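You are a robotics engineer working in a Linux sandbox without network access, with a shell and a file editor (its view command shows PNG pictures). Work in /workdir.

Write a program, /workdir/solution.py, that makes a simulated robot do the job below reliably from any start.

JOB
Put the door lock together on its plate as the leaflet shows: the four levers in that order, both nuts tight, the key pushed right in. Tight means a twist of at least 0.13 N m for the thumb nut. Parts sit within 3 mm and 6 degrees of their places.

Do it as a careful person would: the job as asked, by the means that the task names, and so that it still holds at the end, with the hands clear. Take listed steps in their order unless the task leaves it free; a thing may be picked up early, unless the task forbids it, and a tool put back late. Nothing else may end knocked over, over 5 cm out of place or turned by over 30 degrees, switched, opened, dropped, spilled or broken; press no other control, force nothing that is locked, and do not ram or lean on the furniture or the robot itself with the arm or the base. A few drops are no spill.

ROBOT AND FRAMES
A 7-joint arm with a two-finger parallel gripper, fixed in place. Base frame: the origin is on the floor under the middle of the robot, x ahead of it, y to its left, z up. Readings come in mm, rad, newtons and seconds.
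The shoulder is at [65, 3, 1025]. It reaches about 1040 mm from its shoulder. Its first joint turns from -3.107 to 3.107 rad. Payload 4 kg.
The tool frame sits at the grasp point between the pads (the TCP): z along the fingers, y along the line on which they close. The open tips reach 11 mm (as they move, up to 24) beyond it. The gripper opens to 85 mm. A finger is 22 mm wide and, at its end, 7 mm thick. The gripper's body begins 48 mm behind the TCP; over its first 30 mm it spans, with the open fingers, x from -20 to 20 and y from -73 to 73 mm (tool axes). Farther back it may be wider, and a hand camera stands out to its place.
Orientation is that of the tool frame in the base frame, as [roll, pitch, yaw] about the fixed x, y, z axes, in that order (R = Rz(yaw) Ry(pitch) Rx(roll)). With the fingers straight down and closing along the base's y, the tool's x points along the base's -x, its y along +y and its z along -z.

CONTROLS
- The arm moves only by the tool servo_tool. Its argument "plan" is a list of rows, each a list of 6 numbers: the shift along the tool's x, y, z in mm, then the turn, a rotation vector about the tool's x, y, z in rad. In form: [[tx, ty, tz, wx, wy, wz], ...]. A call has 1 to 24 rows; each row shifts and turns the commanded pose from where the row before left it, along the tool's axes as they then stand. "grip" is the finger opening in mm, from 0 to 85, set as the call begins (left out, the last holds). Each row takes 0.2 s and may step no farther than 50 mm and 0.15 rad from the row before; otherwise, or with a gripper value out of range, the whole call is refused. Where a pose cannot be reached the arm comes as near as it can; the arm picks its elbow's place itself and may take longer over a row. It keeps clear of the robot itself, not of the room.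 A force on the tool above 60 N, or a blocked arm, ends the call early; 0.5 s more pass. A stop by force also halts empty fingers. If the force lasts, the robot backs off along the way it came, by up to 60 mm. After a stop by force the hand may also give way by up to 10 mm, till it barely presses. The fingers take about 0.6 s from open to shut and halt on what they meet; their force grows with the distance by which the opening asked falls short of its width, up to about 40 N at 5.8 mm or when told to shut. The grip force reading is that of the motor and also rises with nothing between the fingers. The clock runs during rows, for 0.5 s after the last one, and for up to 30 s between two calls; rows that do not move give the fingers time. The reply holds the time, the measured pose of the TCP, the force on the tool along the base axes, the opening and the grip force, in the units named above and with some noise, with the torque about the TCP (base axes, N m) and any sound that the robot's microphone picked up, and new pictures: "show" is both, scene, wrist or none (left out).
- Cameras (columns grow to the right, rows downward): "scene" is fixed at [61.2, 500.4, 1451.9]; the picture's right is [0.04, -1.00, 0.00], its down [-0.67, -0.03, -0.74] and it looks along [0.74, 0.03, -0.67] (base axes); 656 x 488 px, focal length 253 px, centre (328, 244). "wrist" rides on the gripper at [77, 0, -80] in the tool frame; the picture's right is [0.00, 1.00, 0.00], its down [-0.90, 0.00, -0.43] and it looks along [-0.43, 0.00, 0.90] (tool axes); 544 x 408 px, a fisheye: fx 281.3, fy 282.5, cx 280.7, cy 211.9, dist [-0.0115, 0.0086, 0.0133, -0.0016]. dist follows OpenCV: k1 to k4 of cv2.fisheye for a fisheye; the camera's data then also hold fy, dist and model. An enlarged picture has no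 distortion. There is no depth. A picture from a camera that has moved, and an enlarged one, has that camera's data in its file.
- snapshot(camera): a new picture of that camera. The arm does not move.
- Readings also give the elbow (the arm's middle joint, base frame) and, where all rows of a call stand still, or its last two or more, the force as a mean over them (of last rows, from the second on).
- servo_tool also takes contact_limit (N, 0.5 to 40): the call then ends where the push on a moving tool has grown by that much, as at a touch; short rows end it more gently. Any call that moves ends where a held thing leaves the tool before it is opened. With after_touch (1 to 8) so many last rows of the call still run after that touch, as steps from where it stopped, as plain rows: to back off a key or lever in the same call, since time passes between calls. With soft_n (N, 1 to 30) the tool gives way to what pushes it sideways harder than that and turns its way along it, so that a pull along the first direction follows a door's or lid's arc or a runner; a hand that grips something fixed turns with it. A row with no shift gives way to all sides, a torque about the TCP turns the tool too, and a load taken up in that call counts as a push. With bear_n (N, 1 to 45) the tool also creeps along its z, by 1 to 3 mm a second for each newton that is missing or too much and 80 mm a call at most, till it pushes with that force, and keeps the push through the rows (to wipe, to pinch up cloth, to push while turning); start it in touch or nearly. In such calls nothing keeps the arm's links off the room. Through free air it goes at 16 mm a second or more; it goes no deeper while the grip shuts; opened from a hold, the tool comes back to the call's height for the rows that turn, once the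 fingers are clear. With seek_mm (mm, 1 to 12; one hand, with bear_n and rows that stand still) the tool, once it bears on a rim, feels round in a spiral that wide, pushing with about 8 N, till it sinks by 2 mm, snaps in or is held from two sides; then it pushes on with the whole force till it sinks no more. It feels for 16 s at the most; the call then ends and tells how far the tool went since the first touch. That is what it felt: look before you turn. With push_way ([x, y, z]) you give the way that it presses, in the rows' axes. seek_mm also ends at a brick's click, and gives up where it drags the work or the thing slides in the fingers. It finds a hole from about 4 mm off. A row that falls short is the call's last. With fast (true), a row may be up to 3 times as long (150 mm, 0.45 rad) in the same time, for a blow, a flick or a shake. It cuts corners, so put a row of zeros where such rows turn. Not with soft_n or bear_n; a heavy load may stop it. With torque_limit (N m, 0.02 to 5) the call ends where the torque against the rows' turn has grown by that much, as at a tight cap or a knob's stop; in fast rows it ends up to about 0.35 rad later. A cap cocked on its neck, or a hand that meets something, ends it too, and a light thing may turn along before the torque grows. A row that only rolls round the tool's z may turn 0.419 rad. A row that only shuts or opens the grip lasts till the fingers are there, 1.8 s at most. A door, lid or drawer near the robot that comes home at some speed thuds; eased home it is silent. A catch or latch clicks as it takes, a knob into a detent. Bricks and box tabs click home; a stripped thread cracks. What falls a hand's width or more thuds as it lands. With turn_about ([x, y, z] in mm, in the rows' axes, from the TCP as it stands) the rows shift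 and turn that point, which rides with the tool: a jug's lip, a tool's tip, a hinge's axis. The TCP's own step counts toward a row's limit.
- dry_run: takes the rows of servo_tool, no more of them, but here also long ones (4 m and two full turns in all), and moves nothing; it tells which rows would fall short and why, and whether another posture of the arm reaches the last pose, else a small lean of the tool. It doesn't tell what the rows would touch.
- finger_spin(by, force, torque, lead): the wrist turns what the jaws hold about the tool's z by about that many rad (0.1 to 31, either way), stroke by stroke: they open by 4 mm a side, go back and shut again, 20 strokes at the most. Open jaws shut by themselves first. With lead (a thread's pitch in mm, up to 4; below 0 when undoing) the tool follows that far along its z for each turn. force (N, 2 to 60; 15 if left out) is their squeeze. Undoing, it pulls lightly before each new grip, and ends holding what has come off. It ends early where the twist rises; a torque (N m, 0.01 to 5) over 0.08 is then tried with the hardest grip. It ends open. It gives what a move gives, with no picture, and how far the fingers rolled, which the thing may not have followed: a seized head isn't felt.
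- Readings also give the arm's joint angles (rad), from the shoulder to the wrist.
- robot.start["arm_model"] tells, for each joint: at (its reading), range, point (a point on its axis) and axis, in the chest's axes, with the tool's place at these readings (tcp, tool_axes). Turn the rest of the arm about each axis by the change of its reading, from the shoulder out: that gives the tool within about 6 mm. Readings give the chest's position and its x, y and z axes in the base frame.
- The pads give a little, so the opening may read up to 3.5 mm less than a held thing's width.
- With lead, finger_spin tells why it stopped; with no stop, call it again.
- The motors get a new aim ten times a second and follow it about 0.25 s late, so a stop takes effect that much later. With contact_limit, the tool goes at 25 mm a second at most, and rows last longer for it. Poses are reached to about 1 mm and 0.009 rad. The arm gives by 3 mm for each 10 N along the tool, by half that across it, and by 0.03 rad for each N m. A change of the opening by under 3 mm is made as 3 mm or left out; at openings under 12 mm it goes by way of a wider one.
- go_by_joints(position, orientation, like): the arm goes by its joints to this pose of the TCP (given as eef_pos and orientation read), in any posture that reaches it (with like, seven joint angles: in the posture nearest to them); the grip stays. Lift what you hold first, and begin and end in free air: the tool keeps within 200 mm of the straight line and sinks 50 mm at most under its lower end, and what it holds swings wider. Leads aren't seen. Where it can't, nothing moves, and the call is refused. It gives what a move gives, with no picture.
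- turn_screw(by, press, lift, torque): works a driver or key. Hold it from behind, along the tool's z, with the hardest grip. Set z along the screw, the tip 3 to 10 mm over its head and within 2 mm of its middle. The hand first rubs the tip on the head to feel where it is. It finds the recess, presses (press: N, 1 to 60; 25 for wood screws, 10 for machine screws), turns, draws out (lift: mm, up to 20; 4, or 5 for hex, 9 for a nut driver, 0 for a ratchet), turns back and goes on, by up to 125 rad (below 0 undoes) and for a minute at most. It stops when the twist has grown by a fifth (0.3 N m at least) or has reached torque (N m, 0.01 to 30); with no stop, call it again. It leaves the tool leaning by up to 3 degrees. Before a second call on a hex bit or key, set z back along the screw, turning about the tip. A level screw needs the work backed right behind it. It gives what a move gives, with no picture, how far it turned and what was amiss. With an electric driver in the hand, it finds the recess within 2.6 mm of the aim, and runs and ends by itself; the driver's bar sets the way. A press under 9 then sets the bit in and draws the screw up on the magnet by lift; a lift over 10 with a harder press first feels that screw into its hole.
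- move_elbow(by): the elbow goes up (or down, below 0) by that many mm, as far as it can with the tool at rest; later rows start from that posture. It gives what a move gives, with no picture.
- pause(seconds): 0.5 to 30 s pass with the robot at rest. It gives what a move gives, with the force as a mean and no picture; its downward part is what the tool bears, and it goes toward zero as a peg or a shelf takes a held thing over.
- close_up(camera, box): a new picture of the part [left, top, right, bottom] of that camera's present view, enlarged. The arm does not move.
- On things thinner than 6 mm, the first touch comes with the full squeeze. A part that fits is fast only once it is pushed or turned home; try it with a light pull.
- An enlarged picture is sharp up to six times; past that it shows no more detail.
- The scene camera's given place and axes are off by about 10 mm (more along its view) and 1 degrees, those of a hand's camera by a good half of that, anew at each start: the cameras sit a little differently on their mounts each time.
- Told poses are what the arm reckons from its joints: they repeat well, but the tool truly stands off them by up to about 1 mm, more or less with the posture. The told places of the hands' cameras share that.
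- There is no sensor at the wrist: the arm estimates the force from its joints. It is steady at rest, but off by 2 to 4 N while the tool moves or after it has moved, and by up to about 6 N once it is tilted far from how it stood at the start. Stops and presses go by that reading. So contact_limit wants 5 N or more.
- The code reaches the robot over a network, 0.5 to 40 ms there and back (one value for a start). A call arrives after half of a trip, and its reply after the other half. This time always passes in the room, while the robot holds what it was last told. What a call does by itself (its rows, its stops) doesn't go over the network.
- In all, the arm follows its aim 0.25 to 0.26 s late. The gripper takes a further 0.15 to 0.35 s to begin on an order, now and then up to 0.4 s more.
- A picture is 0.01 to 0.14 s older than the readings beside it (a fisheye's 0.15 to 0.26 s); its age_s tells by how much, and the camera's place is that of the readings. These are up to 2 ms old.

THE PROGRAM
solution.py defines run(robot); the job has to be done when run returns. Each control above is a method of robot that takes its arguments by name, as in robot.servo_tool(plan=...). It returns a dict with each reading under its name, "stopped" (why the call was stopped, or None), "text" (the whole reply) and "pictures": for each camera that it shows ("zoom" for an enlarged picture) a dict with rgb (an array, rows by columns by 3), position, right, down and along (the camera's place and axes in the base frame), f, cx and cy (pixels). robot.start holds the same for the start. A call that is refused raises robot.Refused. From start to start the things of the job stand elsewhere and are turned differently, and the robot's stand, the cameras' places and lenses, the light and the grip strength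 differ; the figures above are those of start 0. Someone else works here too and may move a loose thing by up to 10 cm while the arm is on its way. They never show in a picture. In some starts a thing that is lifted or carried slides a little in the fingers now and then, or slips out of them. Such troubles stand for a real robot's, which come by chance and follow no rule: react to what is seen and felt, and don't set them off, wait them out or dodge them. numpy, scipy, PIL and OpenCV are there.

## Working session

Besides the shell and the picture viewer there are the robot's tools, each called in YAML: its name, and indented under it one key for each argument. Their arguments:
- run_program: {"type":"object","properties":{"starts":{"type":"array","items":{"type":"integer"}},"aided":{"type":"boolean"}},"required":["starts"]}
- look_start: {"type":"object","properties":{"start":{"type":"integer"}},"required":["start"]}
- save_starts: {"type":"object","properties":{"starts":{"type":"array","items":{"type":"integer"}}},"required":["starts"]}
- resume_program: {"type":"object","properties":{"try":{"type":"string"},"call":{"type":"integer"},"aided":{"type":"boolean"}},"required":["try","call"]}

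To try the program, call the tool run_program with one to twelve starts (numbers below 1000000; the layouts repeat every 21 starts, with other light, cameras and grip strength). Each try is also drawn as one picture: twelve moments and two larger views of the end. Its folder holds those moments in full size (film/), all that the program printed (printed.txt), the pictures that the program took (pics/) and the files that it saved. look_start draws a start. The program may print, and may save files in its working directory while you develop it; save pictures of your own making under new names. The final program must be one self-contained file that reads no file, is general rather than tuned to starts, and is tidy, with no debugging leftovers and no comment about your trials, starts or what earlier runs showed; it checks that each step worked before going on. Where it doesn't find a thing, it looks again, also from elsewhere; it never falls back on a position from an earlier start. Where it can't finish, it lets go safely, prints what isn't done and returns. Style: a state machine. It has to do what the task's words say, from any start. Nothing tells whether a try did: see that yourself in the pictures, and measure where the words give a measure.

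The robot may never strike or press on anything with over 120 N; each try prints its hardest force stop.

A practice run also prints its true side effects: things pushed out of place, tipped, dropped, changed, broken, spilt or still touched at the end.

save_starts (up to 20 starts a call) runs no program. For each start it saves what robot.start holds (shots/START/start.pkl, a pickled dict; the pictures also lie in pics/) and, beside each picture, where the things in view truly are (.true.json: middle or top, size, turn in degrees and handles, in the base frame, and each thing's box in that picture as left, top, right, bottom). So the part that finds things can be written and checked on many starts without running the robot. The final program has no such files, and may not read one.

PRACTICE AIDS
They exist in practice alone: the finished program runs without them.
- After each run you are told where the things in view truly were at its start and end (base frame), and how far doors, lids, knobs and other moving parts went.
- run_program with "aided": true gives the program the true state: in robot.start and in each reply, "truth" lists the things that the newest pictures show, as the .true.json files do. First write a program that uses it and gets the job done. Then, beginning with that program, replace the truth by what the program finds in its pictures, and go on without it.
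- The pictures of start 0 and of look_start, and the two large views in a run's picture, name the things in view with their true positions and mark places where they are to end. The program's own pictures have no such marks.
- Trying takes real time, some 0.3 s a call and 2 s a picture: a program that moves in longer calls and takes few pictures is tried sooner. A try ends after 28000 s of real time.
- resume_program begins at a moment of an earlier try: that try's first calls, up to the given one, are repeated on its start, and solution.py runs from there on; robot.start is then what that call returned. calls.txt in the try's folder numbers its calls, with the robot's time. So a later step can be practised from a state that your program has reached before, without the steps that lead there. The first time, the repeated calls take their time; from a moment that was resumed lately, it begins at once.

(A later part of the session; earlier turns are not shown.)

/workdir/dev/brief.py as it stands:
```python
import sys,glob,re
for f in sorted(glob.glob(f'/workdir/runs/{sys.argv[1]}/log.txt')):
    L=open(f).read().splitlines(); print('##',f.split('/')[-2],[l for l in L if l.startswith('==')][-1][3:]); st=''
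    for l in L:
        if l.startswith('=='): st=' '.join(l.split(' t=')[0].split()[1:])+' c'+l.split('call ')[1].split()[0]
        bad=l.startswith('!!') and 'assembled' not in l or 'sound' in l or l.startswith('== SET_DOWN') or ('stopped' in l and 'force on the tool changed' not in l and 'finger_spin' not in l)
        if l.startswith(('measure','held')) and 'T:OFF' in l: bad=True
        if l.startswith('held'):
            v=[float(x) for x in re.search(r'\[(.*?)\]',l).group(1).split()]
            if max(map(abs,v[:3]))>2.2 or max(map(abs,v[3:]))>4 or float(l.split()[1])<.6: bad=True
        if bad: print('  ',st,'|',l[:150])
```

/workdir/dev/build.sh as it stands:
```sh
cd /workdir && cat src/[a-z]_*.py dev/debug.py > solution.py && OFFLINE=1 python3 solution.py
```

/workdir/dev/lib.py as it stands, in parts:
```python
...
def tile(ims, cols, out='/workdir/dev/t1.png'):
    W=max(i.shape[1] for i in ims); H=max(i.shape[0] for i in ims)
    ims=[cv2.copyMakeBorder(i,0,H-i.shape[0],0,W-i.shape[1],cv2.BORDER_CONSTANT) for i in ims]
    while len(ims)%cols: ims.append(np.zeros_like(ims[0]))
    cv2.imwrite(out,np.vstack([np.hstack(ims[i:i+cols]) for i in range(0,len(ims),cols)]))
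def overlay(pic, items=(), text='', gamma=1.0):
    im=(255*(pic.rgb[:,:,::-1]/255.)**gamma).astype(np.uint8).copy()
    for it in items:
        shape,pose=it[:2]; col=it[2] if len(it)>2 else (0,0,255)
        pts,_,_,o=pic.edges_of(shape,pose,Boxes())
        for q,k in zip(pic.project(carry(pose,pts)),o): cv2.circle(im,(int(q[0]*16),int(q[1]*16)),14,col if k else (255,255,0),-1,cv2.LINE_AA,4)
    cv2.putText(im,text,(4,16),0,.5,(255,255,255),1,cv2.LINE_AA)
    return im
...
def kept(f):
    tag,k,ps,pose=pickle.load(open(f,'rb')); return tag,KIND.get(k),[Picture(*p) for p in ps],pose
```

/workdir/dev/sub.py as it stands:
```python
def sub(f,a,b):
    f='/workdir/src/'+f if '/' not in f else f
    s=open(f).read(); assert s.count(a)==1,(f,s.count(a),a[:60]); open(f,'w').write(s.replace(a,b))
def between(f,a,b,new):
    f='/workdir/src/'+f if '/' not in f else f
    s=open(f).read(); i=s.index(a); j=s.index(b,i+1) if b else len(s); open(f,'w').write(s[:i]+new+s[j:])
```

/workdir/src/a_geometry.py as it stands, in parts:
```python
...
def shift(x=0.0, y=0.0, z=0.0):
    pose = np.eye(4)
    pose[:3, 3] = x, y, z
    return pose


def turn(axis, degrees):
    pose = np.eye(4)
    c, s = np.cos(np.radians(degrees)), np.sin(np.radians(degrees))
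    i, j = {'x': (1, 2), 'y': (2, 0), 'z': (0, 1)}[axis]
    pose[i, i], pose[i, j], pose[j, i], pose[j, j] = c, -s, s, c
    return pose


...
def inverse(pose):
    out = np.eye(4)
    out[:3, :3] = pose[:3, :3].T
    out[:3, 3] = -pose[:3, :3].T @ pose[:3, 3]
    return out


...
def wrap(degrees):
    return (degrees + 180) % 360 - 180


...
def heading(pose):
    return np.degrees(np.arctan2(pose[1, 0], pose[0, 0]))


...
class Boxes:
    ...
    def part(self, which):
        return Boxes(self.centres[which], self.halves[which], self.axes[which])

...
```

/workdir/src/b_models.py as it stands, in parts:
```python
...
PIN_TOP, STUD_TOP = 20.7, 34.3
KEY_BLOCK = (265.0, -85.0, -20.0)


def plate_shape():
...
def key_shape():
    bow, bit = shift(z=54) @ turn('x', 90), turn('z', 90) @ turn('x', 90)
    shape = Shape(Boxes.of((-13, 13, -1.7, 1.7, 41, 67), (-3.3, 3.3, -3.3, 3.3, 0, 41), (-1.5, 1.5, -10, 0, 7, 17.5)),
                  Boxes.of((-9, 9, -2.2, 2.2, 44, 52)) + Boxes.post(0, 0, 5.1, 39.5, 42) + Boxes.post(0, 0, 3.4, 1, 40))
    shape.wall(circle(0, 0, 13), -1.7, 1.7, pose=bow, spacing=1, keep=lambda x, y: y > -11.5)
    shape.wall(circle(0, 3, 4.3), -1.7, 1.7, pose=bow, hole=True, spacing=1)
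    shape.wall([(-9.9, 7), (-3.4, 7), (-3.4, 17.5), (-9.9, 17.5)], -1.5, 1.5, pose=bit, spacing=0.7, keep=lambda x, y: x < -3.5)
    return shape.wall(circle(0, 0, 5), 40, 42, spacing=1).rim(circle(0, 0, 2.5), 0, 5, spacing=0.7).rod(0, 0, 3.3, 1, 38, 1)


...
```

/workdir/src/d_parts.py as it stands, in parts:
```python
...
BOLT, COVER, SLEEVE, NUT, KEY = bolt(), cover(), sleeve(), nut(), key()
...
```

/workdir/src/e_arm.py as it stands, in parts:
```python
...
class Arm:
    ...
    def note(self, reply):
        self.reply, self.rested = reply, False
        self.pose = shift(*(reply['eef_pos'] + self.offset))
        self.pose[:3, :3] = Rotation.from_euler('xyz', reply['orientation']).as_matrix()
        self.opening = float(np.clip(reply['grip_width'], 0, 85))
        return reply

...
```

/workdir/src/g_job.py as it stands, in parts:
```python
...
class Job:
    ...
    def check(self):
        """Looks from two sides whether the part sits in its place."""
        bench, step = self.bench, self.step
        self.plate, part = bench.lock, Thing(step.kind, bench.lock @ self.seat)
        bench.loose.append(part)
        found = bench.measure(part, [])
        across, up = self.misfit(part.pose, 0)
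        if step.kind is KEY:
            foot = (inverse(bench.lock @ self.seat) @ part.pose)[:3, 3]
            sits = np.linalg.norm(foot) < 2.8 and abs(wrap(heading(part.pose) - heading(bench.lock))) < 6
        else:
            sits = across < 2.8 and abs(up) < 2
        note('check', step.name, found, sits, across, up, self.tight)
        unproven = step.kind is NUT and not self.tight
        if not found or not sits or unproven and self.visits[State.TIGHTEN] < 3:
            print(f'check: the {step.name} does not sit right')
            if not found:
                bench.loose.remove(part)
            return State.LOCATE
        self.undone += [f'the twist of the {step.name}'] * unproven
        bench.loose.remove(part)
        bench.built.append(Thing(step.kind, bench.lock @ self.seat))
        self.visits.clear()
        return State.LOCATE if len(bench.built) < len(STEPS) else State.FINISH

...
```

```bash
cd /workdir && cat > /tmp/e1.py <<'E'
exec(open('/workdir/dev/sub.py').read())
sub('g_job.py', '''            foot = (inverse(bench.lock @ self.seat) @ part.pose)[:3, 3]
            sits = np.linalg.norm(foot) < 2.8 and abs(wrap(heading(part.pose) - heading(bench.lock))) < 6
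''', '''            bow = (inverse(bench.lock @ self.seat @ BOW) @ part.pose @ BOW)[:3, 3]
            sits = np.hypot(*bow[:2]) < 5.5 and abs(bow[2]) < 2.5 and abs(wrap(heading(part.pose) - heading(bench.lock))) < 6
            note('bow', bow, heading(part.pose) - heading(bench.lock))
''')
sub('b_models.py', "KEY_BLOCK = (265.0, -85.0, -20.0)\n", "KEY_BLOCK = (265.0, -85.0, -20.0)\nBOW = shift(z=54)\n")
sub('b_models.py', "bow, bit = shift(z=54) @ turn('x', 90)", "bow, bit = BOW @ turn('x', 90)")
E
python3 /tmp/e1.py && sh dev/build.sh
```

```text
(no output)
```

run_program:
  starts: [5,2,3,4,7,8]
  aided: true

```text
start 5: the program ran to its end; ended at 1594 s after 719 calls; force stops 0; side effects: none; picture: runs/037_start5/film.png
truly, at the start (base frame, mm): lock bolt middle [562.0, -307.0, 746.0], turned -54.0 degrees; brass lever middle [548.0, -377.0, 749.0], turned -135.0 degrees; blued lever middle [401.0, -306.0, 746.0], turned -139.0 degrees; copper lever middle [592.0, -428.0, 749.0], turned -141.0 degrees; black lever middle [480.0, -335.0, 749.0], turned -132.0 degrees; spacer sleeve middle [288.0, -472.0, 751.0], turned -35.0 degrees; spacer sleeve middle [538.0, -527.0, 751.0], turned -158.0 degrees; lock cover middle [291.0, -674.0, 752.0], turned 120.0 degrees; door key middle [168.0, -628.0, 775.0], turned -135.0 degrees; thumb nut middle [237.0, -460.0, 748.0], turned 53.0 degrees; thumb nut middle [269.0, -509.0, 748.0], turned -169.0 degrees; leaflet middle [553.0, -638.0, 995.0], turned -135.0 degrees
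truly, at the end (base frame, mm): lock bolt middle [417.0, -521.0, 769.0], turned -135.0 degrees; lock cover middle [417.0, -502.0, 776.0], turned -135.0 degrees; door key middle [245.0, -486.0, 747.0], turned -87.0 degrees; thumb nut middle [376.0, -523.0, 796.0], turned 159.0 degrees; thumb nut middle [438.0, -461.0, 796.0], turned -62.0 degrees
pick: the blued lever is not in the fingers
align: the arm was stopped on its way
align: the left sleeve does not come to rest in the fingers
align: the left sleeve does not come to rest in the fingers
align: the arm was stopped on its way
locate: the key is not to be seen
locate: the key is not to be seen
locate: the key is not to be seen
locate: the key is not to be seen
Not done: key

start 2: the program ran to its end; ended at 1463 s after 560 calls; force stops 0; side effects: none; picture: runs/037_start2/film.png
truly, at the start (base frame, mm): lock bolt middle [315.0, 501.0, 757.0], turned 4.0 degrees; brass lever middle [306.0, 661.0, 749.0], turned -44.0 degrees; blued lever middle [210.0, 575.0, 747.0], turned -53.0 degrees; copper lever middle [363.0, 737.0, 749.0], turned -51.0 degrees; black lever middle [256.0, 634.0, 749.0], turned -49.0 degrees; spacer sleeve middle [639.0, 379.0, 751.0], turned 168.0 degrees; lock cover middle [578.0, 471.0, 752.0], turned 8.0 degrees; door key middle [557.0, 309.0, 775.0], turned -45.0 degrees; thumb nut middle [476.0, 388.0, 748.0], turned -4.0 degrees; thumb nut middle [370.0, 355.0, 748.0], turned -132.0 degrees; knurled nut middle [7.0, 693.0, 749.0], turned 135.0 degrees; knurled nut middle [46.0, 732.0, 749.0], turned 135.0 degrees
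truly, at the end (base frame, mm): lock bolt middle [449.0, 558.0, 769.0], turned -45.0 degrees; blued lever middle [434.0, 570.0, 771.0], turned -45.0 degrees; lock cover middle [431.0, 559.0, 776.0], turned -45.0 degrees; door key middle [419.0, 548.0, 796.0], turned -45.0 degrees; thumb nut middle [390.0, 580.0, 796.0], turned 106.0 degrees; thumb nut middle [453.0, 518.0, 796.0], turned -48.0 degrees
pick: the blued lever is not in the fingers
The lock is assembled.

start 3: the program ran to its end; ended at 1481 s after 556 calls; force stops 0; side effects: none; picture: runs/037_start3/film.png
truly, at the start (base frame, mm): lock bolt middle [501.0, 491.0, 746.0], turned -137.0 degrees; brass lever middle [441.0, 543.0, 749.0], turned -48.0 degrees; blued lever middle [384.0, 432.0, 748.0], turned -42.0 degrees; copper lever middle [478.0, 575.0, 749.0], turned -45.0 degrees; black lever middle [405.0, 505.0, 749.0], turned -45.0 degrees; spacer sleeve middle [583.0, 538.0, 751.0], turned -170.0 degrees; lock cover middle [732.0, 315.0, 752.0], turned 14.0 degrees; door key middle [698.0, 168.0, 775.0], turned -45.0 degrees; thumb nut middle [544.0, 253.0, 748.0], turned 59.0 degrees; thumb nut middle [608.0, 266.0, 748.0], turned -93.0 degrees; leaflet middle [708.0, 553.0, 995.0], turned -45.0 degrees
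truly, at the end (base frame, mm): lock bolt middle [592.0, 417.0, 769.0], turned -45.0 degrees; blued lever middle [576.0, 429.0, 771.0], turned -45.0 degrees; lock cover middle [573.0, 416.0, 776.0], turned -46.0 degrees; door key middle [563.0, 407.0, 796.0], turned -45.0 degrees; thumb nut middle [532.0, 438.0, 796.0], turned 168.0 degrees; thumb nut middle [594.0, 376.0, 796.0], turned 17.0 degrees
insert: the key does not go in
insert: the key does not go in
insert: the key does not go in
The lock is assembled.

start 4: the program ran to its end; ended at 1629 s after 621 calls; force stops 0; side effects: none; picture: runs/037_start4/film.png
truly, at the start (base frame, mm): lock bolt middle [465.0, 287.0, 746.0], turned -108.0 degrees; brass lever middle [386.0, 560.0, 749.0], turned -49.0 degrees; blued lever middle [331.0, 439.0, 747.0], turned -51.0 degrees; copper lever middle [429.0, 617.0, 750.0], turned -53.0 degrees; black lever middle [365.0, 485.0, 748.0], turned -38.0 degrees; spacer sleeve middle [365.0, 290.0, 751.0], turned 30.0 degrees; spacer sleeve middle [543.0, 507.0, 751.0], turned -108.0 degrees; lock cover middle [649.0, 319.0, 752.0], turned 46.0 degrees; door key middle [628.0, 168.0, 775.0], turned -45.0 degrees; thumb nut middle [529.0, 173.0, 748.0], turned 141.0 degrees; thumb nut middle [529.0, 108.0, 748.0], turned -108.0 degrees; green drawer middle [733.0, 108.0, 784.0], turned -45.0 degrees; teal drawer middle [811.0, 186.0, 784.0], turned -45.0 degrees; leaflet middle [638.0, 553.0, 995.0], turned -45.0 degrees
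truly, at the end (base frame, mm): lock bolt middle [521.0, 416.0, 769.0], turned -45.0 degrees; blued lever middle [505.0, 429.0, 771.0], turned -45.0 degrees; lock cover middle [502.0, 417.0, 776.0], turned -46.0 degrees; door key middle [490.0, 404.0, 796.0], turned -45.0 degrees; thumb nut middle [461.0, 438.0, 796.0], turned -106.0 degrees; thumb nut middle [523.0, 376.0, 796.0], turned 1.0 degrees
The lock is assembled.

start 7: the program ran to its end; ended at 1336 s after 534 calls; force stops 0; side effects: none; picture: runs/037_start7/film.png
truly, at the start (base frame, mm): lock bolt middle [603.0, 419.0, 746.0], turned 35.0 degrees; brass lever middle [340.0, 650.0, 749.0], turned -37.0 degrees; blued lever middle [252.0, 558.0, 749.0], turned -31.0 degrees; copper lever middle [400.0, 721.0, 747.0], turned -32.0 degrees; black lever middle [281.0, 618.0, 749.0], turned -41.0 degrees; spacer sleeve middle [714.0, 384.0, 751.0], turned -94.0 degrees; spacer sleeve middle [371.0, 428.0, 753.0], turned -138.0 degrees; lock cover middle [565.0, 203.0, 752.0], turned -21.0 degrees; door key middle [592.0, 274.0, 775.0], turned -45.0 degrees; thumb nut middle [469.0, 283.0, 748.0], turned -35.0 degrees; thumb nut middle [437.0, 318.0, 748.0], turned 158.0 degrees; knurled nut middle [42.0, 658.0, 749.0], turned 135.0 degrees; knurled nut middle [81.0, 696.0, 749.0], turned 135.0 degrees; brass cap middle [124.0, 739.0, 746.0], turned 135.0 degrees
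truly, at the end (base frame, mm): lock bolt middle [486.0, 523.0, 769.0], turned -45.0 degrees; blued lever middle [469.0, 536.0, 771.0], turned -45.0 degrees; lock cover middle [467.0, 524.0, 776.0], turned -45.0 degrees; door key middle [455.0, 512.0, 796.0], turned -45.0 degrees; thumb nut middle [488.0, 482.0, 796.0], turned 77.0 degrees; thumb nut middle [426.0, 544.0, 796.0], turned -91.0 degrees
insert: the key does not go in
The lock is assembled.

start 8: the program ran to its end; ended at 260 s after 150 calls; force stops 0; side effects: none; picture: runs/037_start8/film.png
truly, at the start (base frame, mm): lock bolt middle [516.0, 293.0, 754.0], turned -99.0 degrees; brass lever middle [462.0, 539.0, 749.0], turned -47.0 degrees; blued lever middle [356.0, 420.0, 746.0], turned -23.0 degrees; copper lever middle [518.0, 587.0, 749.0], turned -59.0 degrees; black lever middle [393.0, 517.0, 749.0], turned -46.0 degrees; spacer sleeve middle [569.0, 529.0, 751.0], turned -144.0 degrees; spacer sleeve middle [737.0, 229.0, 751.0], turned 22.0 degrees; lock cover middle [707.0, 343.0, 752.0], turned 37.0 degrees; door key middle [698.0, 168.0, 775.0], turned -45.0 degrees; thumb nut middle [597.0, 200.0, 748.0], turned -26.0 degrees; knurled nut middle [148.0, 552.0, 749.0], turned 135.0 degrees; knurled nut middle [187.0, 590.0, 749.0], turned 135.0 degrees; knurled nut middle [106.0, 594.0, 749.0], turned 135.0 degrees; knurled nut middle [145.0, 633.0, 749.0], turned 135.0 degrees; brass cap middle [230.0, 633.0, 746.0], turned 135.0 degrees; brass cap middle [187.0, 675.0, 746.0], turned 135.0 degrees
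truly, at the end (base frame, mm): lock bolt middle [591.0, 417.0, 769.0], turned -45.0 degrees; brass lever middle [577.0, 430.0, 768.0], turned -45.0 degrees; blued lever middle [356.0, 420.0, 746.0], turned -23.0 degrees; copper lever middle [518.0, 587.0, 749.0], turned -59.0 degrees; black lever middle [393.0, 517.0, 749.0], turned -46.0 degrees; spacer sleeve middle [569.0, 529.0, 751.0], turned -144.0 degrees; spacer sleeve middle [737.0, 229.0, 751.0], turned 22.0 degrees; lock cover middle [707.0, 343.0, 752.0], turned 37.0 degrees; door key middle [698.0, 168.0, 775.0], turned -45.0 degrees; thumb nut middle [597.0, 200.0, 748.0], turned -26.0 degrees; thumb nut middle [662.0, 113.0, 748.0], turned 35.0 degrees
insert: the brass lever is not in the fingers
locate: the brass lever is not to be seen
locate: the brass lever is not to be seen
locate: the brass lever is not to be seen
locate: the brass lever is not to be seen
Not done: brass lever, blued lever, copper lever, black lever, left sleeve, right sleeve, cover, left nut, right nut, key
```

```bash
cd /workdir && python3 dev/brief.py '037_*'
```

```text
## 037_start2 FINISH  t=1452 call 556 cpu 32
   PICK blued lever c146 | !! pick: the blued lever is not in the fingers
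## 037_start3 FINISH  t=1470 call 552 cpu 38
   INSERT key c503 | !! insert: the key does not go in
   INSERT key c514 | !! insert: the key does not go in
   INSERT key c525 | !! insert: the key does not go in
## 037_start4 FINISH  t=1617 call 617 cpu 32
   SET_DOWN black lever c268 | == SET_DOWN black lever t=529 call 268 cpu 18
## 037_start5 FINISH key t=1588 call 718 cpu 49
   PICK blued lever c162 |   stopped: servo_tool stopped in row 3: the held thing left the tool; the commanded pose is now the measured one
   PICK blued lever c162 | !! pick: the blued lever is not in the fingers
   ALIGN black lever c308 |   stopped: servo_tool stopped in row 1: the held thing left the tool; the commanded pose is now the measured one
   ALIGN black lever c308 | !! align: the arm was stopped on its way
   ALIGN left sleeve c377 | !! align: the left sleeve does not come to rest in the fingers
   ALIGN left sleeve c398 | !! align: the left sleeve does not come to rest in the fingers
   SET_DOWN left sleeve c416 | == SET_DOWN left sleeve t=743 call 416 cpu 36
   ALIGN key c648 |   stopped: servo_tool stopped in row 12: the held thing left the tool; the commanded pose is now the measured one
   ALIGN key c648 | !! align: the arm was stopped on its way
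   LOCATE key c655 | !! locate: the key is not to be seen
   LOCATE key c678 | !! locate: the key is not to be seen
   LOCATE key c698 | !! locate: the key is not to be seen
   LOCATE key c718 | !! locate: the key is not to be seen
   FINISH key c718 | !! Not done: key
## 037_start7 FINISH  t=1332 call 533 cpu 35
   ALIGN copper lever c218 | held 1.11 [ 0.16  0.2  -0.11  0.25  0.14  0.24] T:OFF d=[-2.3  1.  -1.8] tilt=0/0 yaw+0
   INSERT key c507 | !! insert: the key does not go in
## 037_start8 FINISH brass lever t=254 call 149 cpu 21
   INSERT brass lever c112 | !! insert: the brass lever is not in the fingers
   LOCATE brass lever c119 | !! locate: the brass lever is not to be seen
   LOCATE brass lever c129 | !! locate: the brass lever is not to be seen
   LOCATE brass lever c139 | !! locate: the brass lever is not to be seen
   LOCATE brass lever c149 | !! locate: the brass lever is not to be seen
   FINISH brass lever c149 | !! Not done: brass lever, blued lever, copper lever, black lever, left sleeve, right sleeve, cover, left nut, right nut, key
```

```bash
cd /workdir && awk '/== PICK brass lever/,/== SURVEY/' runs/037_start8/log.txt | head -40 | cut -c1-200; echo ------; awk '/== PICK blued lever/,/== LOCATE copper/' runs/037_start2/log.txt | cut -c1-200 | head -50
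```

```text
== PICK brass lever t=152 call 94 cpu 14
grasp [ 34.   -1.   24.1 180.    0.    0. ] 23 31
last look 1.14 [-0.45 -0.08 -0.17  0.   -0.    0.  ]
at grasp [ 0.06  0.24  0.01 -0.01 -0.   -0.  ] [-1.8, -0.4, -0.1]
gripped 22.9 26.9 [-1.4, 0.4, 0.7]
== ALIGN brass lever t=180 call 107 cpu 15
held 1.11 [0.02 0.16 0.01 0.03 0.4  0.09] T:ok d=[ 0.1 -1.   0.1] tilt=0/1 yaw+0
plate 0.98 [-0.06  0.35  0.09  0.   -0.   -0.  ]
== INSERT brass lever t=189 call 112 cpu 15
!! insert: the brass lever is not in the fingers
== RECOVER brass lever t=195 call 115 cpu 15
== LOCATE brass lever t=203 call 119 cpu 15
!! locate: the brass lever is not to be seen
== SURVEY brass lever t=203 call 119 cpu 15
------
== PICK blued lever t=246 call 146 cpu 16
grasp [ 34.   -2.5  23.9 180.    0.    0. ] 26 38
last look 1.12 [-0.44  0.06 -0.    0.    0.    0.  ]
at grasp [-0.28 -0.04 -0.02  0.   -0.    0.  ] [0.6, 0.5, 1.3]
gripped 16.8 0.1 [-0.3, -0.2, 4.9]
!! pick: the blued lever is not in the fingers
== RECOVER blued lever t=267 call 154 cpu 16
examine blued lever 0.87 [-194.9 -111.5  -16.2    0.5   -0.8   -6.5] T:ok d=[ 0.8  1.2 -0.2] tilt=0/0 yaw+0
== LOCATE blued lever t=279 call 161 cpu 17
measure blued lever 0.96 [-194.9 -111.4  -15.1   -0.3   -0.1   -6.6] [(0.3, 0.05), (-0.3, 0.5)] T:ok d=[0.9 1.2 0.5] tilt=0/0 yaw+0
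plan 3.27 False
== PICK blued lever t=292 call 167 cpu 18
grasp [ 34.   -2.5  23.9 180.    0.    0. ] 26 38
last look 1.13 [-0.41 -0.49  0.05  0.    0.    0.  ]
at grasp [-0.18  0.16 -0.15 -0.    0.    0.  ] [-0.1, 0.1, 1.1]
gripped 26.0 23.2 [-0.1, 0.0, 1.1]
== ALIGN blued lever t=326 call 182 cpu 18
held 1.1 [ 0.1   0.42 -0.29  0.24  0.2   0.2 ] T:ok d=[0.6 1.2 0.5] tilt=0/1 yaw+0
plate 0.93 [-0.11 -0.09  0.07  0.   -0.   -0.01]
== INSERT blued lever t=334 call 187 cpu 18
held 1.03 [ 0.09  0.01 -0.12  0.14  0.12  0.05] T:ok d=[0.4 0.9 0.8] tilt=0/0 yaw+0
inserted False 1.0 [-0.18  0.09  0.  ] [-0.5, -0.5, -0.2] misfit 0.25 0.15
== RELEASE blued lever t=342 call 192 cpu 18
== CHECK blued lever t=348 call 194 cpu 18
measure blued lever 1.08 [-34.1  12.9   6.9  -0.5  -0.3  -0.2] [(0.3, 0.05), (-0.3, 0.5)] T:ok d=[0.9 1.2 0.7] tilt=0/0 yaw+0
check blued lever True True 0.52 0.33 False
== LOCATE copper lever t=360 call 199 cpu 19
```

```bash
cd /workdir && awk '/== PICK key/,/== FINISH/' runs/037_start3/log.txt | cut -c1-200 | head -70; echo -----;  awk '/== PICK left sleeve/,/== SET_DOWN/' runs/037_start5/log.txt | cut -c1-200 | head -40
```

```text
== PICK key t=1357 call 490 cpu 36
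grasp [  0.    0.   69.9 180.    0.    0. ] 3.4 15.4
last look 0.82 [-0.32  0.75  0.01  0.    0.    0.02]
at grasp [-0.01 -0.12 -0.1   0.    0.   -0.  ] [0.8, 1.8, -1.2]
gripped 3.9 23.4 [0.7, 1.5, -1.0]
== ALIGN key t=1377 call 499 cpu 36
held 1.02 [ 0.07 -0.09 -0.01  0.64  0.25  0.39] T:ok d=[-0.3 -1.9  1.8] tilt=0/0 yaw+0
plate 1.0 [-0.09  0.24 -0.    0.    0.    0.03]
== INSERT key t=1384 call 503 cpu 36
  stopped: servo_tool stopped in row 11: the force on the tool changed by as much as was asked; the commanded pose now lies on the row's line, as far along as the tool got
inserted True 2.0 [  0.63  -0.08 -15.96] [2.1, 2.1, -0.1] misfit 0.81 15.97
!! insert: the key does not go in
== RECOVER key t=1394 call 508 cpu 36
== ALIGN key t=1397 call 510 cpu 36
held 1.0 [-0.05  0.    0.06 -0.02  0.08  0.13] T:ok d=[-0.3 -2.3  1.6] tilt=0/1 yaw+0
plate 1.0 [-0.09  0.18 -0.   -0.    0.    0.03]
== INSERT key t=1401 call 514 cpu 37
  stopped: servo_tool stopped in row 11: the force on the tool changed by as much as was asked; the commanded pose now lies on the row's line, as far along as the tool got
inserted True 2.0 [  0.68  -0.48 -16.03] [0.9, 0.8, 0.4] misfit 1.05 16.03
!! insert: the key does not go in
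== RECOVER key t=1412 call 519 cpu 37
== ALIGN key t=1414 call 521 cpu 37
held 1.05 [-0.08  0.    0.17 -0.06  0.35  0.1 ] T:ok d=[-0.2 -1.6  0.9] tilt=0/0 yaw+0
plate 1.0 [-0.11  0.29  0.    0.    0.    0.03]
== INSERT key t=1418 call 525 cpu 37
  stopped: servo_tool stopped in row 10: the force on the tool changed by as much as was asked; the commanded pose now lies on the row's line, as far along as the tool got
inserted True 2.0 [  0.45   0.13 -15.84] [1.1, 2.5, 1.3] misfit 0.64 15.83
!! insert: the key does not go in
== RECOVER key t=1428 call 530 cpu 37
== ALIGN key t=1431 call 532 cpu 37
held 1.05 [-0.14 -0.02  0.07 -0.02  0.21  0.12] T:ok d=[-0.4 -1.6  1.7] tilt=0/1 yaw+0
plate 1.0 [-0.25  0.36 -0.01  0.    0.    0.02]
== INSERT key t=1434 call 536 cpu 37
inserted False 2.0 [ 1.27  0.08 -0.4 ] [-0.9, 1.9, 0.2] misfit 1.35 0.39
== PRESS key t=1446 call 541 cpu 37
press False -0.57 [-1.2, -0.3, 5.8]
unloaded [ 0.93 -0.43  0.5   0.08  0.16 -0.22] [-0.8, -1.2, 7.0]
== RELEASE key t=1453 call 545 cpu 37
== CHECK key t=1459 call 547 cpu 37
measure key 0.74 [  1.1 -12.4   2.4  -0.1  -0.5  -0.3] [(0.3, 0.05), (-0.3, 0.5)] T:ok d=[-0.9 -2.5  3.2] tilt=0/0 yaw+0
bow [ 0.67 -0.27  0.88] -0.33
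check key True True 1.19 0.99 True
== FINISH  t=1470 call 552 cpu 38
-----
== PICK left sleeve t=636 call 364 cpu 35
grasp [  -1.8   -6.9   33.2 -180.    30.  -105. ] 14 26
last look 1.11 [ 0.4  -0.09 -0.01 -0.    0.    0.  ]
at grasp [ 0.24 -0.19 -0.54 -0.    0.    0.  ] [-1.9, 1.8, -0.3]
gripped 13.2 39.1 [-1.9, 1.7, -0.3]
== ALIGN left sleeve t=666 call 377 cpu 35
held 1.13 [ 0.33  0.04 -0.6  -0.03  0.5   0.02] T:ok d=[-0.2 -0.2  0.4] tilt=0/0 yaw+0
plate 0.96 [ 0.04  0.07 -0.13  0.    0.01  0.01]
held 1.1 [-0.33 -0.08  0.37 -0.01 -0.45 -0.  ] T:ok d=[ 0.2 -0.6  1.3] tilt=0/0 yaw+0
plate 0.85 [0.28 0.27 0.04 0.   0.01 0.01]
held 1.1 [ 0.26  0.04 -0.2  -0.07  0.41  0.04] T:ok d=[ 0.7 -0.2 -0.2] tilt=0/0 yaw+0
plate 0.98 [-0.15  0.25 -0.09  0.    0.01  0.02]
held 1.15 [ 0.05  0.02 -0.13 -0.04  0.05  0.02] T:ok d=[-0.  -0.6  0.7] tilt=0/0 yaw+0
plate 0.98 [ 0.22 -0.06 -0.14  0.01  0.01  0.01]
!! align: the left sleeve does not come to rest in the fingers
== RECOVER left sleeve t=701 call 397 cpu 36
== ALIGN left sleeve t=702 call 398 cpu 36
held 1.12 [-0.3  -0.09  0.32  0.   -0.46 -0.01] T:ok d=[ 0.7 -0.6  1.1] tilt=0/0 yaw+0
plate 1.03 [0.4  0.15 0.03 0.   0.01 0.  ]
held 1.12 [ 0.28  0.08 -0.25 -0.07  0.38  0.03] T:ok d=[-0.  -1.   0.2] tilt=0/0 yaw+0
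plate 1.0 [ 0.22  0.14 -0.13  0.01  0.01  0.01]
held 1.14 [-0.29 -0.05  0.23 -0.02 -0.47  0.  ] T:ok d=[ 0.8 -0.8  1.3] tilt=0/0 yaw+0
plate 0.94 [0.24 0.33 0.04 0.   0.01 0.01]
held 1.14 [ 0.24  0.1  -0.16 -0.09  0.49  0.05] T:ok d=[ 0.  -1.   0.8] tilt=0/0 yaw+0
plate 0.99 [ 0.16  0.16 -0.1   0.01  0.01  0.01]
!! align: the left sleeve does not come to rest in the fingers
== RECOVER left sleeve t=742 call 415 cpu 36
== SET_DOWN left sleeve t=743 call 416 cpu 36
== PICK left sleeve t=775 call 431 cpu 37
grasp [  0.   0.  31. 180.   0.   0.] 14 26
last look 1.11 [-0.58 -0.33 -0.01 -0.    0.    0.  ]
at grasp [-0.14 -0.12  0.09 -0.    0.   -0.  ] [-1.6, 0.0, 0.9]
gripped 12.8 39.1 [-1.6, -0.1, 0.9]
== ALIGN left sleeve t=801 call 444 cpu 37
held 1.12 [ 0.26 -0.    0.09  0.    0.09  0.  ] T:ok d=[-0.  -0.2 -0.1] tilt=0/0 yaw+0
plate 0.91 [0.38 0.19 0.07 0.   0.   0.02]
== INSERT left sleeve t=806 call 448 cpu 38
held 1.06 [ 0.05  0.02 -0.01 -0.05  0.28  0.01] T:ok d=[-0.  -0.4  0.6] tilt=0/0 yaw+0
inserted False 1.0 [ 0.2  -0.57 -0.48] [-1.3, 1.8, -0.5] misfit 0.58 0.49
== RELEASE left sleeve t=820 call 455 cpu 38
```

```bash
cd /workdir && grep -B4 -A8 "DROP at" runs/037_start5/log.txt | cut -c1-170; grep -B4 -A6 "left the tool" runs/032_start0/log.txt runs/034_start13/log.txt | cut -d/ -f3- | cut -c1-170; grep "^measure cover" runs/037*/log.txt | cut -c1-100
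```

```text
last look 1.09 [-0.23 -0.08 -0.01  0.    0.    0.  ]
at grasp [-0.01 -0.08 -0.09  0.   -0.   -0.  ] [-2.3, 1.0, 1.7]
gripped 26.0 31.5 [-2.0, 0.9, 1.6]
  stopped: servo_tool stopped in row 3: the held thing left the tool; the commanded pose is now the measured one
  DROP at [-122.5 -127.6   14.7] 16.7
!! pick: the blued lever is not in the fingers
== RECOVER blued lever t=294 call 174 cpu 25
examine blued lever 0.85 [-159.4 -125.4  -17.5    0.8    5.4    2.7] T:ok d=[ 1.3 -0.6 -2.6] tilt=5/8 yaw+0
examine key 0.26 [ -52.5  -17.8  -21.8   -3.7   -0.3 -172. ] T:none
== LOCATE blued lever t=303 call 181 cpu 26
measure blued lever 1.08 [-158.7 -125.8  -13.8   -0.2    8.3    2.8] [(0.3, 0.05), (-0.3, 0.5)] T:ok d=[ 0.6 -0.9 -0.3] tilt=8/8 yaw+0
plan 1.94 False
== PICK blued lever t=333 call 193 cpu 26
--
at grasp [ 0.6  -0.12  0.21  0.   -0.    0.  ] [-1.2, -0.4, -0.3]
gripped 24.0 30.5 [-1.1, 0.0, 1.2]
== ALIGN black lever t=547 call 308 cpu 32
  stopped: servo_tool stopped in row 1: the held thing left the tool; the commanded pose is now the measured one
  DROP at [-160.3  -72.7   24.3] 14.7
!! align: the arm was stopped on its way
== RECOVER black lever t=552 call 311 cpu 32
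examine black lever 0.98 [-188.1  -73.8  -18.8   -2.4   -8.6    3.2] T:ok d=[0.5 0.1 1. ] tilt=8/9 yaw+0
== LOCATE black lever t=564 call 319 cpu 32
measure black lever 1.05 [-188.   -73.5  -19.2   -1.1   -8.7    3.1] [(0.3, 0.05), (-0.3, 0.5)] T:ok d=[ 0.6 -0.2  0.5] tilt=8/9 yaw+0
last look 1.06 [-0.24 -0.16 -0.06 -0.   -0.   -0.  ]
plan 3.53 False
== PICK black lever t=575 call 327 cpu 33
--
at grasp [ 0.07 -0.48 -0.5  -0.    0.    0.01] [0.0, 0.3, 0.6]
gripped 4.0 35.4 [0.3, -0.1, 0.4]
== ALIGN key t=1518 call 648 cpu 43
  stopped: servo_tool stopped in row 12: the held thing left the tool; the commanded pose is now the measured one
  DROP at [ 68.9 -33.  119.2] 0.0
!! align: the arm was stopped on its way
== RECOVER key t=1523 call 650 cpu 43
examine key 0.37 [  83.9 -116.9  -22.5   -1.8    0.3   -7.6] T:OFF d=[29.   7.8 27.1] tilt=1/87 yaw-55
== LOCATE key t=1530 call 655 cpu 43
!! locate: the key is not to be seen
== SURVEY key t=1530 call 655 cpu 43
examine key 0.05 [271.6 -79.2 -20.   -0.2  -0.   -0.1] T:OFF d=[ -76.9 -151.6   29.5] tilt=0/87 yaw-47
examine key 0.36 [  93.5 -103.7  -22.     4.     0.5  -10.3] T:OFF d=[29.7 -5.5 27.2] tilt=4/87 yaw-57
log.txt-last look 0.88 [ 0.65  0.29  0.01  0.   -0.   -0.01]
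log.txt-at grasp [ 0.57  0.53  0.17  0.   -0.01  0.  ] [-0.3, 1.9, -0.5]
log.txt-gripped 4.1 36.9 [-1.0, 1.5, 1.1]
log.txt-== ALIGN key t=1773 call 716 cpu 44
log.txt:  stopped: servo_tool stopped in row 4: the held thing left the tool; the commanded pose is now the measured one
log.txt-!! align: the arm was stopped on its way
log.txt-== RECOVER key t=1774 call 717 cpu 44
log.txt-examine key 0.37 [-58.9 -30.6 -22.4  -2.6   1.7 176.9] T:none
log.txt-== LOCATE key t=1781 call 722 cpu 44
log.txt-!! locate: the key is not to be seen
log.txt-== SURVEY key t=1781 call 722 cpu 44
--
log.txt-last look 0.68 [ 0.07 -0.63  0.08  0.    0.   -0.  ]
log.txt-at grasp [-0.04  0.96 -0.05 -0.   -0.    0.  ] [-0.4, -0.4, -0.7]
log.txt-gripped 4.0 28.4 [1.8, 0.1, -1.0]
log.txt-== ALIGN key t=1732 call 674 cpu 71
log.txt:  stopped: servo_tool stopped in row 3: the held thing left the tool; the commanded pose is now the measured one
log.txt-  DROP at [  0.5  -9.8 117.1] 0.0
log.txt-!! align: the arm was stopped on its way
log.txt-== RECOVER key t=1734 call 676 cpu 71
log.txt-examine key 0.52 [-59.5 -30.2 -21.4   0.7  -5.3 179.1] T:OFF d=[-47.9  30.6 -21.4] tilt=5/3 yaw+176
log.txt-examine key 0.25 [-64.   27.9 -22.4  -2.3   3.8 -15.3] T:OFF d=[-15.7  71.8 -22.2] tilt=4/3 yaw-17
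log.txt-== LOCATE key t=1742 call 682 cpu 72
runs/037_start2/log.txt:measure cover 1.08 [165.5  42.  -23.2  -0.    0.   53.3] [(0.3, 0.05), (-0.3
runs/037_start2/log.txt:measure cover 1.01 [-0.4 -0.3  0.1 -0.6 -0.  -0. ] [(0.3, 0.05), (-0.3, 0.5)
runs/037_start3/log.txt:measure cover 1.05 [184.7  42.  -23.1   0.    0.   58.7] [(0.3, 0.05), (-0.3
runs/037_start3/log.txt:measure cover 1.02 [ 0.9 -0.4  0.2 -0.8 -0.1 -0.1] [(0.3, 0.05), (-0.3, 0.5)
runs/037_start4/log.txt:measure cover 1.06 [174.2  33.8 -23.4  -0.1  -0.   91.3] [(0.3, 0.05), (-0.3
runs/037_start4/log.txt:measure cover 1.01 [ 0.4  0.  -0.3 -0.5  0.   0.2] [(0.3, 0.05), (-0.3, 0.5)
runs/037_start5/log.txt:measure cover 1.12 [ 210.2   32.   -23.     0.    -0.  -105. ] [(0.3, 0.05),
runs/037_start5/log.txt:measure cover 0.95 [-0.1  0.6  0.5 -0.7 -0.1  0.3] [(0.3, 0.05), (-0.3, 0.5)
runs/037_start7/log.txt:measure cover 1.04 [ 297.  -154.8  -23.4   -0.4    0.3   24. ] [(0.3, 0.05),
runs/037_start7/log.txt:measure cover 0.95 [ 0.2 -0.4 -0.5 -0.2  0.3 -0.1] [(0.3, 0.05), (-0.3, 0.5)
```

```bash
cd /workdir && ls runs/037_start5 | grep -v "^keep\|^state"; ls runs/037_start5/pics | tail -30 | tr '\n' ' '; sed -n 645,662p runs/037_start5/calls.txt | cut -c1-150; cat dev/show3.py dev/keeps.py
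```

```text
calls.txt
film
film.png
log.txt
pics
printed.txt
solution.py
761_zoom.json 761_zoom.png 762_wrist.json 762_wrist.png 763_zoom.json 763_zoom.png 764_zoom.json 764_zoom.png 766_wrist.json 766_wrist.png 767_zoom.json 767_zoom.png 768_zoom.json 768_zoom.png 770_wrist.json 770_wrist.png 771_zoom.json 771_zoom.png 772_zoom.json 772_zoom.png 774_wrist.json 774_wrist.png 775_zoom.json 775_zoom.png 776_zoom.json 776_zoom.png 777_zoom.json 777_zoom.png 779_wrist.json 779_wrist.png 645 1512.0 s servo_tool
646 1513.9 s servo_tool
647 1516.0 s servo_tool
648 1518.4 s servo_tool
649 1519.9 s pause
650 1522.7 s servo_tool
651 1524.2 s pause
652 1527.5 s servo_tool
653 1529.9 s servo_tool
654 1529.9 s snapshot
655 1530.0 s close_up
656 1535.7 s servo_tool
657 1537.6 s servo_tool
658 1537.6 s close_up
659 1537.7 s snapshot
660 1537.8 s close_up
661 1537.9 s close_up
662 1539.4 s move_elbow
# show3.py scale run:n,n run:n ...
exec(open('/workdir/dev/lib.py').read())
sc=float(sys.argv[1]); ims=[]
for a in sys.argv[2:]:
    run,ns=a.split(':')
    for n in ns.split(','):
        f=glob.glob(f'/workdir/runs/{run}/keep_{int(n):03d}_*.pkl')[0]; tag,k,ps,pose=kept(f)
        for p in ps: ims.append(cv2.resize(overlay(p,[(k.shape if k else PLATE,pose)],run[4:]+' '+f.split('keep_')[1][:-4],.75),None,fx=sc,fy=sc,interpolation=cv2.INTER_AREA))
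tile(ims,min(len(ims),int(1700/(544*sc))))
# list the keep number of each logged picture line
import sys
n=0
for l in open(f'/workdir/runs/{sys.argv[1]}/log.txt'):
    if l.startswith(('examine','measure','held','plate','last look','dragged')): n+=1; tag=f'#{n} '
    else: tag=''
    if l.startswith('=='): call=int(l.split('call ')[1].split()[0])
    if int(sys.argv[2])<=call<=int(sys.argv[3]) and not l.startswith('  stopped: servo_tool stopped in row') : print((tag+l.rstrip())[:int(sys.argv[4]) if len(sys.argv)>4 else 150])
```

```bash
cd /workdir && python3 dev/keeps.py 037_start5 648 700 110 | head -20
```

```text
== ALIGN key t=1518 call 648 cpu 43
  DROP at [ 68.9 -33.  119.2] 0.0
!! align: the arm was stopped on its way
== RECOVER key t=1523 call 650 cpu 43
#132 examine key 0.37 [  83.9 -116.9  -22.5   -1.8    0.3   -7.6] T:OFF d=[29.   7.8 27.1] tilt=1/87 yaw-55
== LOCATE key t=1530 call 655 cpu 43
!! locate: the key is not to be seen
== SURVEY key t=1530 call 655 cpu 43
#133 examine key 0.05 [271.6 -79.2 -20.   -0.2  -0.   -0.1] T:OFF d=[ -76.9 -151.6   29.5] tilt=0/87 yaw-47
#134 examine key 0.36 [  93.5 -103.7  -22.     4.     0.5  -10.3] T:OFF d=[29.7 -5.5 27.2] tilt=4/87 yaw-57
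#135 examine key 0.21 [ 138.2 -146.7  -21.9   -5.3    0.4   -4.6] T:OFF d=[-29.2 -11.5  27.8] tilt=5/87 yaw-52
#136 examine key 0.35 [  93.9 -109.8  -21.8    1.4    3.4    5.1] T:OFF d=[24.1 -4.9 27.6] tilt=3/87 yaw-42
#137 examine key 0.23 [ 132.3 -155.5  -22.3    7.3   -3.  -168.1] T:OFF d=[-25.5  -6.7  26.5] tilt=7/87 yaw+14
#138 examine key 0.36 [ 106.1 -128.7  -21.8   -1.6   -3.7  -13.6] T:OFF d=[ 7.1  1.8 27.8] tilt=4/87 yaw-61
#139 examine key 0.29 [-57.9 -33.3 -22.    0.9  -1.2 169.1] T:OFF d=[191.3  44.6  27.5] tilt=1/87 yaw+121
#140 examine key 0.34 [-67.5  22.5 -22.3  -1.   -1.5 174.8] T:OFF d=[237.2  13.1  27.3] tilt=1/87 yaw+127
#141 examine key 0.54 [ -53.4  -25.   -21.7   -1.8    0.1 -169.2] T:OFF d=[194.3  38.   27.9] tilt=1/87 yaw+14
#142 examine key 0.23 [ -57.7  -10.2  -22.1    1.2   -1.6 -174.6] T:OFF d=[208.5  28.5  27.3] tilt=1/87 yaw+13
== LOCATE key t=1553 call 678 cpu 45
!! locate: the key is not to be seen
```

```bash
cd /workdir && python3 dev/show3.py 1.0 037_start5:133,136,138
```

```text
(no output)
```

View /workdir/dev/t1.png

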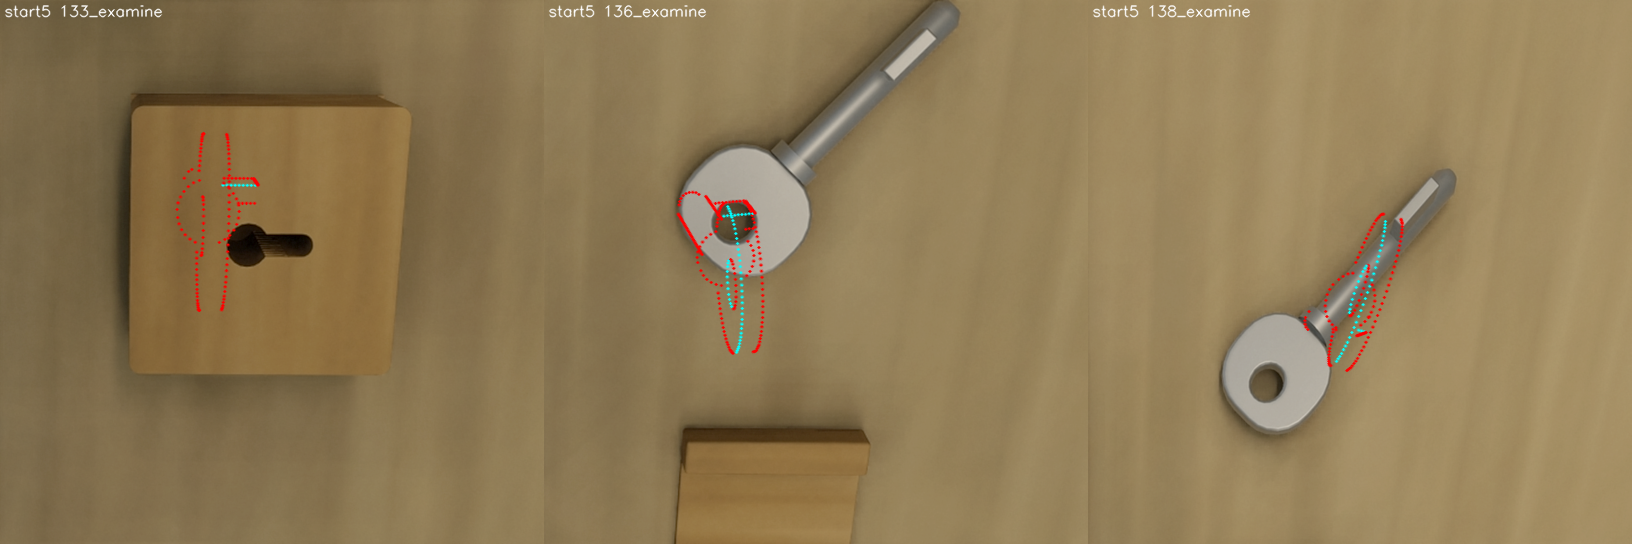

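```bash
cd /workdir && python3 dev/keeps.py 037_start3 0 900 60 | grep -E "(held|measure|last)" | tail -22 | cut -c1-50 | tr '\n' ';'; python3 - <<'E'
exec(open('/workdir/dev/lib.py').read())
ims=[]
for f in sorted(glob.glob('/workdir/runs/037_start3/keep_*')):
    tag,k,ps,pose=kept(f)
    if k in (NUT,) and tag in ('measure','held'): ims+= [cv2.resize(overlay(p,[],f[-16:-4],.75),None,fx=.6,fy=.6,interpolation=cv2.INTER_AREA) for p in ps]
tile(ims[:10],5)
E
```

```text
#60 last look 1.07 [ 0.2  -0.05 -0.21 -0.    0.   ;#61 held 0.99 [-0.1  -0.42  0.36  0.01 -0.18  0.16;#63 held 0.93 [-0.03  0.01  0.02  0.04  0.02  0.08;#64 measure cover 1.02 [ 0.9 -0.4  0.2 -0.8 -0.1 -;#65 measure nut 1.12 [  96.2 -135.8  -22.5   -0.2 ;#66 last look 1.14 [0.18 0.48 0.03 0.   0.   0.  ];#67 held 1.09 [ 0.29 -0.36 -0.54  0.19 -0.47 -0.  ;#69 held 1.13 [ 0.32  0.04  0.08 -0.01 -0.44  0.01;#70 measure nut 1.05 [-43.8 -14.8  26.    0.    0.;#71 measure nut 1.13 [132.1 -81.4 -22.1  -0.    0.;#72 last look 1.13 [0.07 0.74 0.03 0.   0.   0.  ];#73 held 1.11 [ 0.02 -0.29 -0.2  -0.02 -0.39  0.01;#75 held 1.13 [ 0.16 -0.03  0.11  0.04 -0.3   0.01;#76 measure nut 1.07 [ 44.3 -14.   25.9   0.1  -0.;#77 measure key 0.71 [266.  -84.  -19.3  -0.6  -0.;#78 last look 0.75 [0.09 0.16 0.01 0.   0.   0.  ];#79 last look 0.82 [-0.32  0.75  0.01  0.    0.   ;#80 held 1.02 [ 0.07 -0.09 -0.01  0.64  0.25  0.39;#82 held 1.0 [-0.05  0.    0.06 -0.02  0.08  0.13];#84 held 1.05 [-0.08  0.    0.17 -0.06  0.35  0.1 ;#86 held 1.05 [-0.14 -0.02  0.07 -0.02  0.21  0.12;#88 measure key 0.74 [  1.1 -12.4   2.4  -0.1  -0.;
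```

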